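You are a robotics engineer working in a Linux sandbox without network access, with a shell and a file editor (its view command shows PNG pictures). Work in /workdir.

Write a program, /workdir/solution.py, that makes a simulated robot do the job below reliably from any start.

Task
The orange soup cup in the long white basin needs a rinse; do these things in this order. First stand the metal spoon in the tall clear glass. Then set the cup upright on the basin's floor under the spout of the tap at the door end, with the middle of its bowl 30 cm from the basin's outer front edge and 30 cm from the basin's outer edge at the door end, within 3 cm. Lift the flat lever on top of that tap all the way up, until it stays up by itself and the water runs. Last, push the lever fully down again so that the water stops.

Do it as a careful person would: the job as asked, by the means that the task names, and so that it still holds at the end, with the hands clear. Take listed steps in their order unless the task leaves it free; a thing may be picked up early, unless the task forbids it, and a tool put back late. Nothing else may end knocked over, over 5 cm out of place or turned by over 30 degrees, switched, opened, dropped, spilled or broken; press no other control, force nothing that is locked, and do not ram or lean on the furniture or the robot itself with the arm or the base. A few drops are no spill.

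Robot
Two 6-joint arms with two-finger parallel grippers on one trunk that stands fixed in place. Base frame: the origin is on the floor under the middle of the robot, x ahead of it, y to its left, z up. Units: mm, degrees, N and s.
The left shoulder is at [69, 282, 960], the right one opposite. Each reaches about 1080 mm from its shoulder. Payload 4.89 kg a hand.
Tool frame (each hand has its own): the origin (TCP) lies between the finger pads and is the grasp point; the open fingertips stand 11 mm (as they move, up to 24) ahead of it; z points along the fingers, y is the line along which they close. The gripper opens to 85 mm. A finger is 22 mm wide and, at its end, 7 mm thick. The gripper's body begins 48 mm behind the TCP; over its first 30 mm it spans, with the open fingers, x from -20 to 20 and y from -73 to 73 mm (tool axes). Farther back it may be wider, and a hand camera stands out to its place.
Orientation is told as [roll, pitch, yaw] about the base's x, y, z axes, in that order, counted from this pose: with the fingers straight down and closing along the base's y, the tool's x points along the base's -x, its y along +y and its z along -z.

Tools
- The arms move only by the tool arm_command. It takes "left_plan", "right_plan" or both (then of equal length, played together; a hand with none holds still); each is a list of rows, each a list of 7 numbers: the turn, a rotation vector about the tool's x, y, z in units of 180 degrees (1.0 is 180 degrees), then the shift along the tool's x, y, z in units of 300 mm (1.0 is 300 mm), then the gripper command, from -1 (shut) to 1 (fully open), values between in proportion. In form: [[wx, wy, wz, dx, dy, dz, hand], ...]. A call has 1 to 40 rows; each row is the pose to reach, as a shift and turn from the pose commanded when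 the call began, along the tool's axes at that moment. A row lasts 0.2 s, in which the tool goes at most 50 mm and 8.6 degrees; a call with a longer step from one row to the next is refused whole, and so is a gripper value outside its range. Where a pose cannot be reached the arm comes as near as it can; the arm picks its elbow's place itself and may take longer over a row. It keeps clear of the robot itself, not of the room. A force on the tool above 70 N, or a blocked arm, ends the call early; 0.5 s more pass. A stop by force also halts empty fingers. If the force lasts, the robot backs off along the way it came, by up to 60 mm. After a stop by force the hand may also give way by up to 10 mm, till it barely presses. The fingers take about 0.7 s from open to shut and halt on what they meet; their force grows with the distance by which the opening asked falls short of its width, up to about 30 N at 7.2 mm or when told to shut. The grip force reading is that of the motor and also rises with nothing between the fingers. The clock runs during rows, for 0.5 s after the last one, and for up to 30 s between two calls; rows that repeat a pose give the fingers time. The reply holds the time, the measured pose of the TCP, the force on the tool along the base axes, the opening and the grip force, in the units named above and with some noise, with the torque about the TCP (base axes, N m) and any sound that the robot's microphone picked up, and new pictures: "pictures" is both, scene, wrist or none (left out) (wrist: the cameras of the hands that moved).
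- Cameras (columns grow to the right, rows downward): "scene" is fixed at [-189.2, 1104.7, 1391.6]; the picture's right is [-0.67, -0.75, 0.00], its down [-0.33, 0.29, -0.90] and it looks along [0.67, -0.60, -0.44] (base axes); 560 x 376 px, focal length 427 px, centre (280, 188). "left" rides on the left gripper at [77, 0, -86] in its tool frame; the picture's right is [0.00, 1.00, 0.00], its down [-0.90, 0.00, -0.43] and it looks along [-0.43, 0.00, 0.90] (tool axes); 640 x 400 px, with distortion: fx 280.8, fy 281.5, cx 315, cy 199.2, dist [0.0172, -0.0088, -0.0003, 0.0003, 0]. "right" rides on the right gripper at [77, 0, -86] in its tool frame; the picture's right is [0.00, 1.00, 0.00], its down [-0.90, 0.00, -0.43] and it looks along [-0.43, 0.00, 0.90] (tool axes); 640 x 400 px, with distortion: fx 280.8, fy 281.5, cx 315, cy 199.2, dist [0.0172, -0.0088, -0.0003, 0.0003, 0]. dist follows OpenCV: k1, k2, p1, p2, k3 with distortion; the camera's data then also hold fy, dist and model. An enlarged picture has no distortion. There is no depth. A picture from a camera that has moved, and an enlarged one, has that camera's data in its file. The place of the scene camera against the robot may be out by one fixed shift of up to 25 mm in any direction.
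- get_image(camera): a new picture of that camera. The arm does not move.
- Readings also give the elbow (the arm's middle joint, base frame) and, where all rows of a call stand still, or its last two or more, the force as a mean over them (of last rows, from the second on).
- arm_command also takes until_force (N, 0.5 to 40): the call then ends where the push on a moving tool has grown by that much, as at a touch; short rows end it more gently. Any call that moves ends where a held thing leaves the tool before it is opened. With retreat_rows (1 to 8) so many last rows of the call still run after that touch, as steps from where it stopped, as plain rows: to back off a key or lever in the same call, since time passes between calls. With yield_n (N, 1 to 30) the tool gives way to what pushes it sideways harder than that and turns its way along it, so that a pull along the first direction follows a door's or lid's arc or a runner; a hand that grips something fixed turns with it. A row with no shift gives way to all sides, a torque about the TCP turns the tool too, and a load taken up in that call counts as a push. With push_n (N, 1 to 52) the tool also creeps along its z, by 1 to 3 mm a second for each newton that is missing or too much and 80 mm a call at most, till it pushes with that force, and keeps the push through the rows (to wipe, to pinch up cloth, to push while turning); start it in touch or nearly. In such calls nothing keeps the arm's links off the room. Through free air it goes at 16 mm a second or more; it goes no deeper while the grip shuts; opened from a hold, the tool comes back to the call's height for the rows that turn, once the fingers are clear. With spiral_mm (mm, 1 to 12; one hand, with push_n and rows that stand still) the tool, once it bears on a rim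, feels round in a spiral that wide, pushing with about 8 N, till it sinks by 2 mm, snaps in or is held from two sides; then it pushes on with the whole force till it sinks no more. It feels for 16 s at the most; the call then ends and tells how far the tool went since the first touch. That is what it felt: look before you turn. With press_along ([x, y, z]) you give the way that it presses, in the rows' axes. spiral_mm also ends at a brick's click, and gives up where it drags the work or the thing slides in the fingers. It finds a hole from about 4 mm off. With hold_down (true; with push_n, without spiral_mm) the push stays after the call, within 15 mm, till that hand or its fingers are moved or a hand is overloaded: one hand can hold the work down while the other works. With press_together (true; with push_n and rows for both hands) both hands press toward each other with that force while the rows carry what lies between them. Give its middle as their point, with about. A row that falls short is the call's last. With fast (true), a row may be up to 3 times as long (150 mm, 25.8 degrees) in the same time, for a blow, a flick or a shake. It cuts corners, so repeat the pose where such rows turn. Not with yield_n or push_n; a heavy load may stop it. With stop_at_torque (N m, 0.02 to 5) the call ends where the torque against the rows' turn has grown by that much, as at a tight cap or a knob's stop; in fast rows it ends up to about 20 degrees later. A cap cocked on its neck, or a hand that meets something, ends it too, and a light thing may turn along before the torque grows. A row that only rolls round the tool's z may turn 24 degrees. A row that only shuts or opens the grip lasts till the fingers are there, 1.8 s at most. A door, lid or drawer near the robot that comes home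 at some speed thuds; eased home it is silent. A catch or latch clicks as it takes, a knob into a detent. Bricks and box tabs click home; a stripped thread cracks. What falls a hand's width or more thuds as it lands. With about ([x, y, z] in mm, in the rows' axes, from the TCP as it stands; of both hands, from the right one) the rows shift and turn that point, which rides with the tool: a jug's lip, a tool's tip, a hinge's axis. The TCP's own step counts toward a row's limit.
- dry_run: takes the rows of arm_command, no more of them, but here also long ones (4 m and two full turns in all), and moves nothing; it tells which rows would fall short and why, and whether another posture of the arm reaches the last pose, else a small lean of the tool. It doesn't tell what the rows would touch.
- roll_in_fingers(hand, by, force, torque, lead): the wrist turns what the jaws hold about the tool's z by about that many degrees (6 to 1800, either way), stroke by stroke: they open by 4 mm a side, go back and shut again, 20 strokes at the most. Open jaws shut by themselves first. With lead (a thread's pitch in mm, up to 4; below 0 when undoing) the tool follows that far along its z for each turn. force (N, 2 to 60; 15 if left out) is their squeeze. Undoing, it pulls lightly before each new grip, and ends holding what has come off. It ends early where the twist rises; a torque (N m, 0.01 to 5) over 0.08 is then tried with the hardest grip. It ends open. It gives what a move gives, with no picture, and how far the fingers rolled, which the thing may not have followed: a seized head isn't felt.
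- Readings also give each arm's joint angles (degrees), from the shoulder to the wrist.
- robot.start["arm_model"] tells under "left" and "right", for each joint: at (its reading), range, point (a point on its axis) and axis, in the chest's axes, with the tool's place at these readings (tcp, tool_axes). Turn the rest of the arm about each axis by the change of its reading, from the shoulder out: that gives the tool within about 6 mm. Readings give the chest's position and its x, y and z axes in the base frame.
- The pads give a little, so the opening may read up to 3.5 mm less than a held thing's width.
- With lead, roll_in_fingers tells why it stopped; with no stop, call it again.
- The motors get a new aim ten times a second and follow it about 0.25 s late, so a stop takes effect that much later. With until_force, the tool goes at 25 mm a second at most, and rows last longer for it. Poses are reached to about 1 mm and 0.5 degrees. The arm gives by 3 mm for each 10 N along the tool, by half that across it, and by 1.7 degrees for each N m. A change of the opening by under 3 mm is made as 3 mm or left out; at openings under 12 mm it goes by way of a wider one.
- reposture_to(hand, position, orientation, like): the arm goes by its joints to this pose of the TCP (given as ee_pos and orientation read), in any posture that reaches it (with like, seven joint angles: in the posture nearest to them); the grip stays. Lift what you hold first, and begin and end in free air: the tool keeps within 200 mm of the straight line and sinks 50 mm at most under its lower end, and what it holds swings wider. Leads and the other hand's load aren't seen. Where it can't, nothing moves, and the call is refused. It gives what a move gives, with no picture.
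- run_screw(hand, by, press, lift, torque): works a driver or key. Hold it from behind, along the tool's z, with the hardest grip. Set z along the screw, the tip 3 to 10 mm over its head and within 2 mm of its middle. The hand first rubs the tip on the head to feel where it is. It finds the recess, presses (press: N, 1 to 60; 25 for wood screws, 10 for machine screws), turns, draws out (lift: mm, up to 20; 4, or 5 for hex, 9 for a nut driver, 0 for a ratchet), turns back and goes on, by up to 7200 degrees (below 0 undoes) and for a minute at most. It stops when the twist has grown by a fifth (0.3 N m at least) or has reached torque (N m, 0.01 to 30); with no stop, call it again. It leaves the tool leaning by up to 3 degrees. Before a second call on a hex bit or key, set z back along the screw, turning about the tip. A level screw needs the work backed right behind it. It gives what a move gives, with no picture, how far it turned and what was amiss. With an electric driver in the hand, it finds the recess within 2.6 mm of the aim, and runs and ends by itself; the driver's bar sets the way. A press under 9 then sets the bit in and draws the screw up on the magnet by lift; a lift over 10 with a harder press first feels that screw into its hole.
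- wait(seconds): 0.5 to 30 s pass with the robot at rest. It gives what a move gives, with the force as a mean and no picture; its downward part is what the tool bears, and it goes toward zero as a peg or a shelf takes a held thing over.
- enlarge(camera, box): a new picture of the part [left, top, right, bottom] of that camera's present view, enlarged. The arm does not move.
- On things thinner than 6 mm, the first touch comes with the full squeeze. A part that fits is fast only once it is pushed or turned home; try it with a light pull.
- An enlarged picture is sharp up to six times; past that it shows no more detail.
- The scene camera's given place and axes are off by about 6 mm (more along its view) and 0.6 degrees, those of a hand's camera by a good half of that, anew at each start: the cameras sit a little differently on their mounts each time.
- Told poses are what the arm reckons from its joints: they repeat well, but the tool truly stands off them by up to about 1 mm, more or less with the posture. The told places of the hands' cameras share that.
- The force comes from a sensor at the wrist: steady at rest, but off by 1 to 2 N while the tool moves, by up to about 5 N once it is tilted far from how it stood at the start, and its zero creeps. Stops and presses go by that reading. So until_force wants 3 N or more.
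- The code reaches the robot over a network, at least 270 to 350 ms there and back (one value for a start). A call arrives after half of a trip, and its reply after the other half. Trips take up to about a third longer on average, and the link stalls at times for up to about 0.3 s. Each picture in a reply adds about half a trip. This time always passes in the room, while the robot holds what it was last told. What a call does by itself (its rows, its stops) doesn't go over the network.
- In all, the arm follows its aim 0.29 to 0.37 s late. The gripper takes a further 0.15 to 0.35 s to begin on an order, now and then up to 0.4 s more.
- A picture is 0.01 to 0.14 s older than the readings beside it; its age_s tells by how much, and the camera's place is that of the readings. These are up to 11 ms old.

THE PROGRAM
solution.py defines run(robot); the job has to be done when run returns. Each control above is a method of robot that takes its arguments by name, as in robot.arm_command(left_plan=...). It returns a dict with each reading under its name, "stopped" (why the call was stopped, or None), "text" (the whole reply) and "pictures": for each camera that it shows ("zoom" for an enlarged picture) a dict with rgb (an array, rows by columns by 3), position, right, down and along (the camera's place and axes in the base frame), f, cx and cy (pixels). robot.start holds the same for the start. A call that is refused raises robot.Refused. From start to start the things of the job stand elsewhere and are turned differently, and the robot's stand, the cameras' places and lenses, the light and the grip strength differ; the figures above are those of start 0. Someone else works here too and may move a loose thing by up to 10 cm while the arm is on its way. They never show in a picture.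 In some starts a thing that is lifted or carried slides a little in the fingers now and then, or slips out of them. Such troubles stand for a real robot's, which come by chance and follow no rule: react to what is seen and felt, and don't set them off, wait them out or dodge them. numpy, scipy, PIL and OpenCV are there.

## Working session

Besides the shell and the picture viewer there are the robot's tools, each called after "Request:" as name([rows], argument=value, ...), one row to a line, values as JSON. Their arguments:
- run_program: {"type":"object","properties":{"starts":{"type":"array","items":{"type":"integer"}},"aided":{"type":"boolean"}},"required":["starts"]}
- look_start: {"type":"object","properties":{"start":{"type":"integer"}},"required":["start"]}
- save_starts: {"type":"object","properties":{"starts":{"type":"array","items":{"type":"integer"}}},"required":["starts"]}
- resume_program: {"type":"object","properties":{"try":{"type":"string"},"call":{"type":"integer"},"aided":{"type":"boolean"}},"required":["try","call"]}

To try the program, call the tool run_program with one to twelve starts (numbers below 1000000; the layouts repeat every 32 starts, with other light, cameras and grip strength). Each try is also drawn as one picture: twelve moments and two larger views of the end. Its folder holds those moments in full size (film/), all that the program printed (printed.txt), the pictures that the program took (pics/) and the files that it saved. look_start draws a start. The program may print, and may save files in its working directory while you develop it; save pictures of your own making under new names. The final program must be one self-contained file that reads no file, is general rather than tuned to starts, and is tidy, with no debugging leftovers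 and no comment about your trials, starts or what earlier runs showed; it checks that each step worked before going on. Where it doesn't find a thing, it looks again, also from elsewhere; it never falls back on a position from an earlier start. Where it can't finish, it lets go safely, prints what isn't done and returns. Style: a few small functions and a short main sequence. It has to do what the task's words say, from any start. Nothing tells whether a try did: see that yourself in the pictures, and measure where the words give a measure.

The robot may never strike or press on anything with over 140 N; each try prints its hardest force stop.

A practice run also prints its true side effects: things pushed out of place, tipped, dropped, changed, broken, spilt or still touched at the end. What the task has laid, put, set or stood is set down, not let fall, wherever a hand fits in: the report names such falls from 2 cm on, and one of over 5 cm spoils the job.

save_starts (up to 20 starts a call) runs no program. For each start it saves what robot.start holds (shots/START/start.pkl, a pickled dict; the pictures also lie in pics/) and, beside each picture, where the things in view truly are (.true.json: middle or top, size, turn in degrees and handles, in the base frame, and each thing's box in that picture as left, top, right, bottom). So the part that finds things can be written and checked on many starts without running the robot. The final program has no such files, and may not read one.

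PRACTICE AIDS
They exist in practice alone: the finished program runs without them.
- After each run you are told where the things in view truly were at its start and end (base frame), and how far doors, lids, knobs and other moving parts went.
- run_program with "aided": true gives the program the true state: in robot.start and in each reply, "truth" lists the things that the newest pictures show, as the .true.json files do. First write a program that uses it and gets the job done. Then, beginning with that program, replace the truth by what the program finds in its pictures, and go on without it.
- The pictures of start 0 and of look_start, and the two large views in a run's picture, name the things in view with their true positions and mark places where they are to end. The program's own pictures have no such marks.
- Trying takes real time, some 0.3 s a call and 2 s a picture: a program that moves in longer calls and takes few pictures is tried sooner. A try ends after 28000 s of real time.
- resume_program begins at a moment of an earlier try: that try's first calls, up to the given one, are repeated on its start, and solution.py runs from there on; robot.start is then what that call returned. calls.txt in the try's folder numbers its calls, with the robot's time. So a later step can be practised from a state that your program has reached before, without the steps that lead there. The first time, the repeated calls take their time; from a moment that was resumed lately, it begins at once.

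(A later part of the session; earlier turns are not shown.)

```bash
cd /workdir && python - <<'E'
import numpy as np
R={20000:((699,-77),(712,-76),(526,116),-104,(460,450)),31009:((659,-5),(651,-5),(478,116),-100,(410,450)),
42018:((654,-25),(638,-27),(480,118),-101,(410,450)),53027:((699,-181),(712,-181),(526,69),-102,(460,400)),
64044:((679,-15),(674,-15),(527,116),-102,(460,450)),75053:((660,-26),(655,-30),(477,116),-103,(410,450)),
86062:((689,-82),(685,-82),(527,115),-102,(460,450)),97071:((655,-119),(650,-123),(477,66),-104,(410,400)),
108112:((655,-62),(651,-66),(479,118),-100,(410,450)),219122:((683,-32),(697,-31),(525,167),-103,(460,500)),
330131:((692,-97),(688,-97),(527,117),-103,(460,450)),441140:((672,-37),(686,-37),(526,169),-99,(460,500))}
for s,(sp,g,c,y,t) in R.items():
    b=np.array(c)-20*np.array([np.cos(np.radians(y)),np.sin(np.radians(y))])-(np.array(t)-[230,620])
    print(s,'bowl off',np.hypot(*(b-300)).round(1),'spoon-glass',np.hypot(*(np.array(sp)-g)).round(1))
E
cmp solution.py runs/026_start53027/solution.py && echo same; sed -n 40,68p runs/026_start53027/calls.txt | cut -c1-170; ls runs/026_start53027/pics | tr '\n' ' '; echo; ls runs/026_start42018/pics | tr '\n' ' '
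```

```text
20000 bowl off 5.5 spoon-glass 13.0
31009 bowl off 5.9 spoon-glass 8.0
42018 bowl off 8.5 spoon-glass 16.1
53027 bowl off 8.6 spoon-glass 13.0
64044 bowl off 5.7 spoon-glass 5.0
75053 bowl off 5.7 spoon-glass 6.4
86062 bowl off 4.7 spoon-glass 4.0
97071 bowl off 5.7 spoon-glass 6.4
108112 bowl off 8.1 spoon-glass 5.7
219122 bowl off 6.5 spoon-glass 14.0
330131 bowl off 6.7 spoon-glass 4.0
441140 bowl off 8.8 spoon-glass 14.0
same
40 70.1 s arm_command
41 72.9 s arm_command
42 73.2 s get_image
43 75.8 s arm_command
44 76.1 s get_image
45 79.1 s arm_command
46 79.6 s get_image
47 81.8 s arm_command
48 86.0 s arm_command
49 86.3 s get_image
50 87.9 s arm_command
51 89.7 s arm_command
52 91.3 s arm_command
53 93.0 s arm_command
54 97.2 s arm_command
55 98.9 s arm_command
56 99.2 s get_image
57 101.6 s arm_command
58 105.8 s arm_command
59 106.2 s get_image
60 107.7 s arm_command
61 110.1 s arm_command
62 112.0 s arm_command
63 113.8 s arm_command
64 117.0 s arm_command
65 119.2 s arm_command
66 121.0 s arm_command
67 122.7 s arm_command
68 126.9 s arm_command
000_left.json 000_left.png 000_right.json 000_right.png 000_scene.json 000_scene.png 005_left.json 005_left.png 008_left.json 008_left.png 009_left.json 009_left.png 011_left.json 011_left.png 014_left.json 014_left.png 016_left.json 016_left.png 019_left.json 019_left.png 021_left.json 021_left.png 024_left.json 024_left.png 028_left.json 028_left.png 030_left.json 030_left.png 032_left.json 032_left.png 041_left.json 041_left.png 045_left.json 045_left.png 047_left.json 047_left.png 054_left.json 054_left.png 056_left.json 056_left.png 059_left.json 059_left.png 063_left.json 063_left.png 072_left.json 072_left.png 076_left.json 076_left.png 090_left.json 090_left.png 092_left.json 092_left.png 096_left.json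 096_left.png 106_left.json 106_left.png 115_left.json 115_left.png 
000_left.json 000_left.png 000_right.json 000_right.png 000_scene.json 000_scene.png 005_left.json 005_left.png 008_left.json 008_left.png 009_left.json 009_left.png 011_left.json 011_left.png 014_left.json 014_left.png 016_left.json 016_left.png 019_left.json 019_left.png 021_left.json 021_left.png 024_left.json 024_left.png 028_left.json 028_left.png 030_left.json 030_left.png 032_left.json 032_left.png 046_left.json 046_left.png 048_left.json 048_left.png 051_left.json 051_left.png 053_left.json 053_left.png 055_left.json 055_left.png 058_left.json 058_left.png 062_left.json 062_left.png 064_left.json 064_left.png 066_left.json 066_left.png 078_left.json 078_left.png 080_left.json 080_left.png 083_left.json 083_left.png 085_left.json 085_left.png 087_left.json 087_left.png 090_left.json 090_left.png 093_left.json 093_left.png 096_left.json 096_left.png 098_left.json 098_left.png 106_left.json 106_left.png 109_left.json 109_left.png 112_left.json 112_left.png 118_left.json 118_left.png 120_left.json 120_left.png 122_left.json 122_left.png 126_left.json 126_left.png 139_left.json 139_left.png 142_left.json 142_left.png 145_left.json 145_left.png 155_left.json 155_left.png 163_left.json 163_left.png 
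```

View /workdir/runs/026_start53027/film.png

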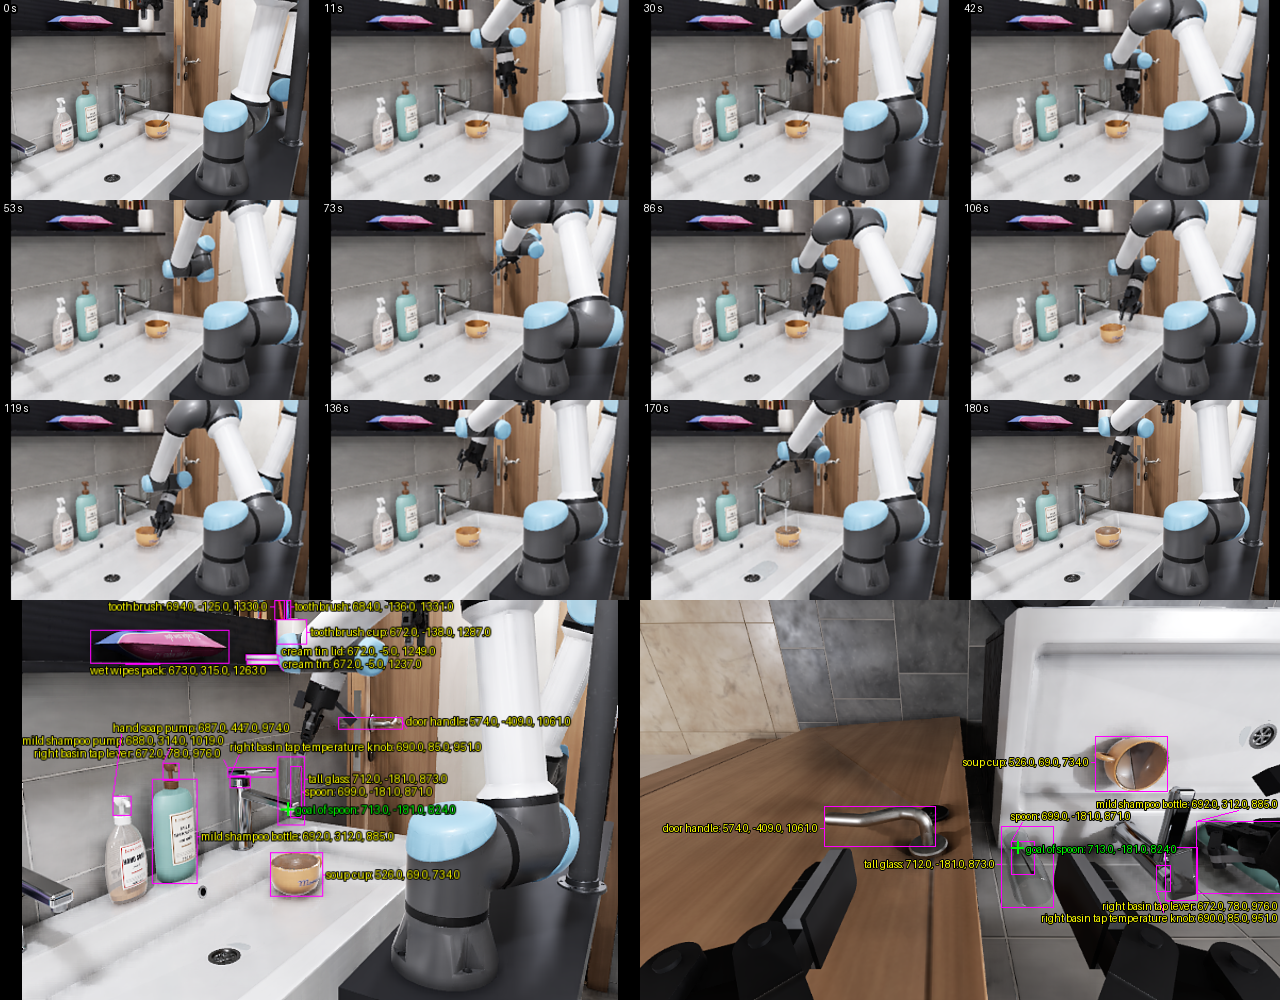

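View /workdir/runs/026_start42018/film.png

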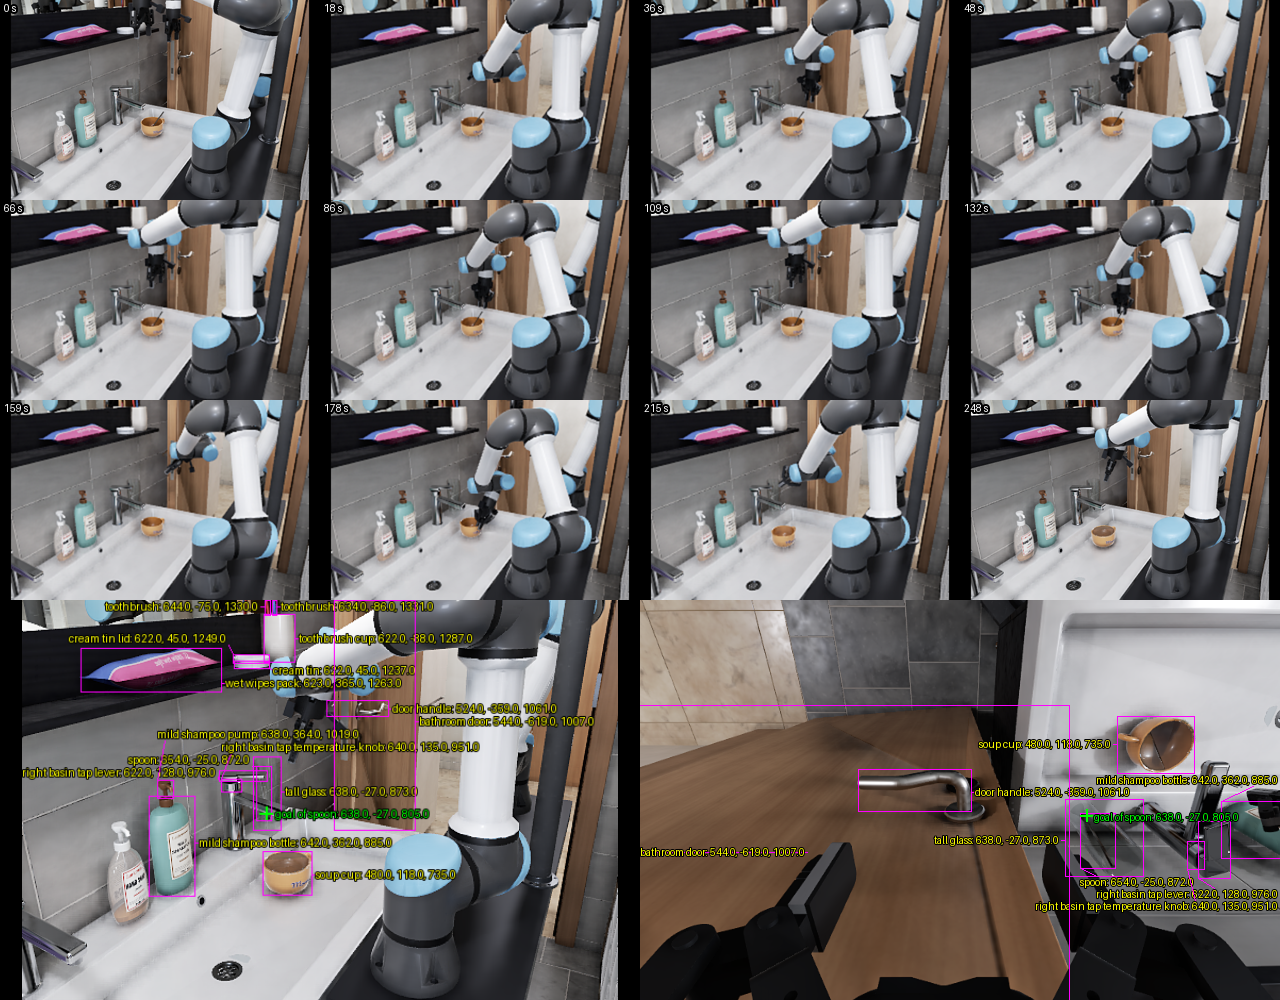

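```bash
cd /workdir && python - <<'E'
from PIL import Image
d='runs/026_start53027/pics/'
im=Image.new('RGB',(1280,800))
for i,n in enumerate(['059','063','072','076']):
    im.paste(Image.open(d+n+'_left.png'),(640*(i%2),400*(i//2)))
im.save('/tmp/touch.png')
E
cat runs/026_start53027/printed.txt | cut -c1-200
```

```text
place_cup: the fingers met something on the way to the cup
Done: the spoon stands in the glass, the cup is rinsed and the tap is shut.
```

View /tmp/touch.png

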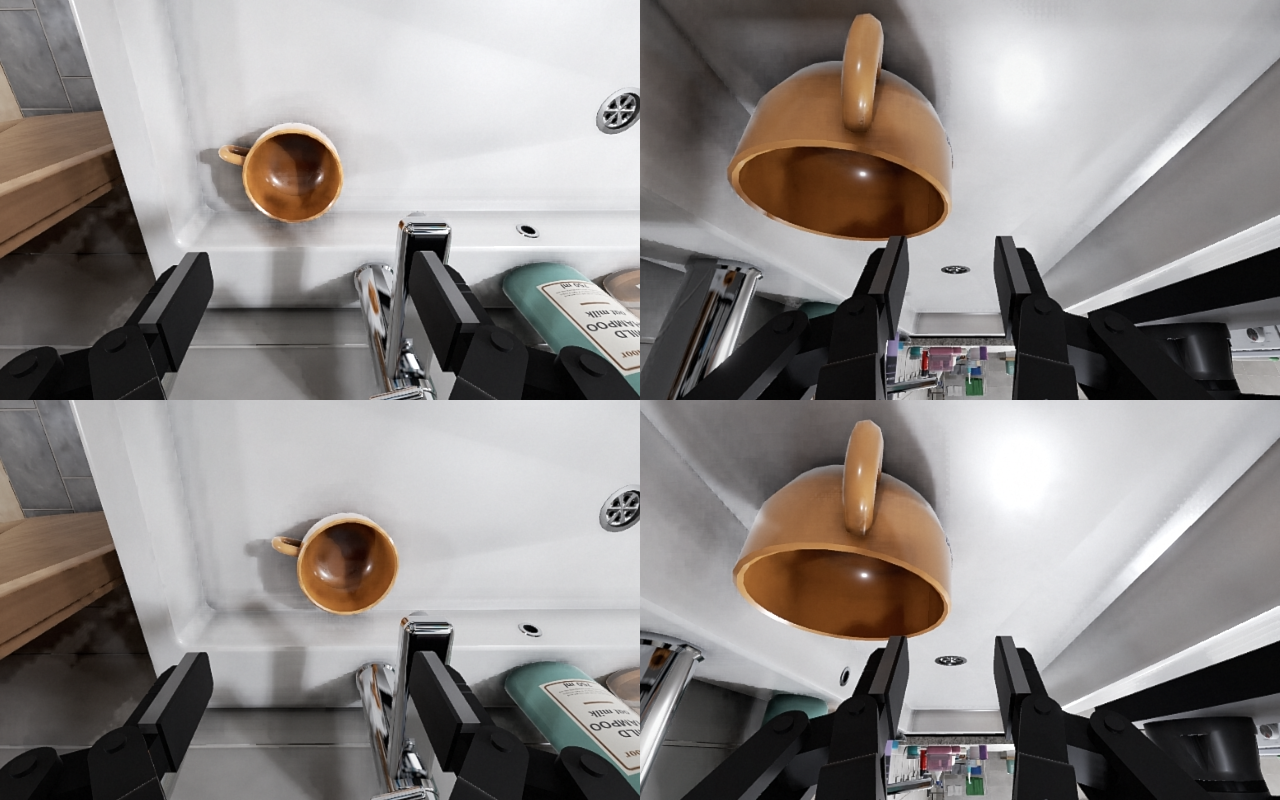

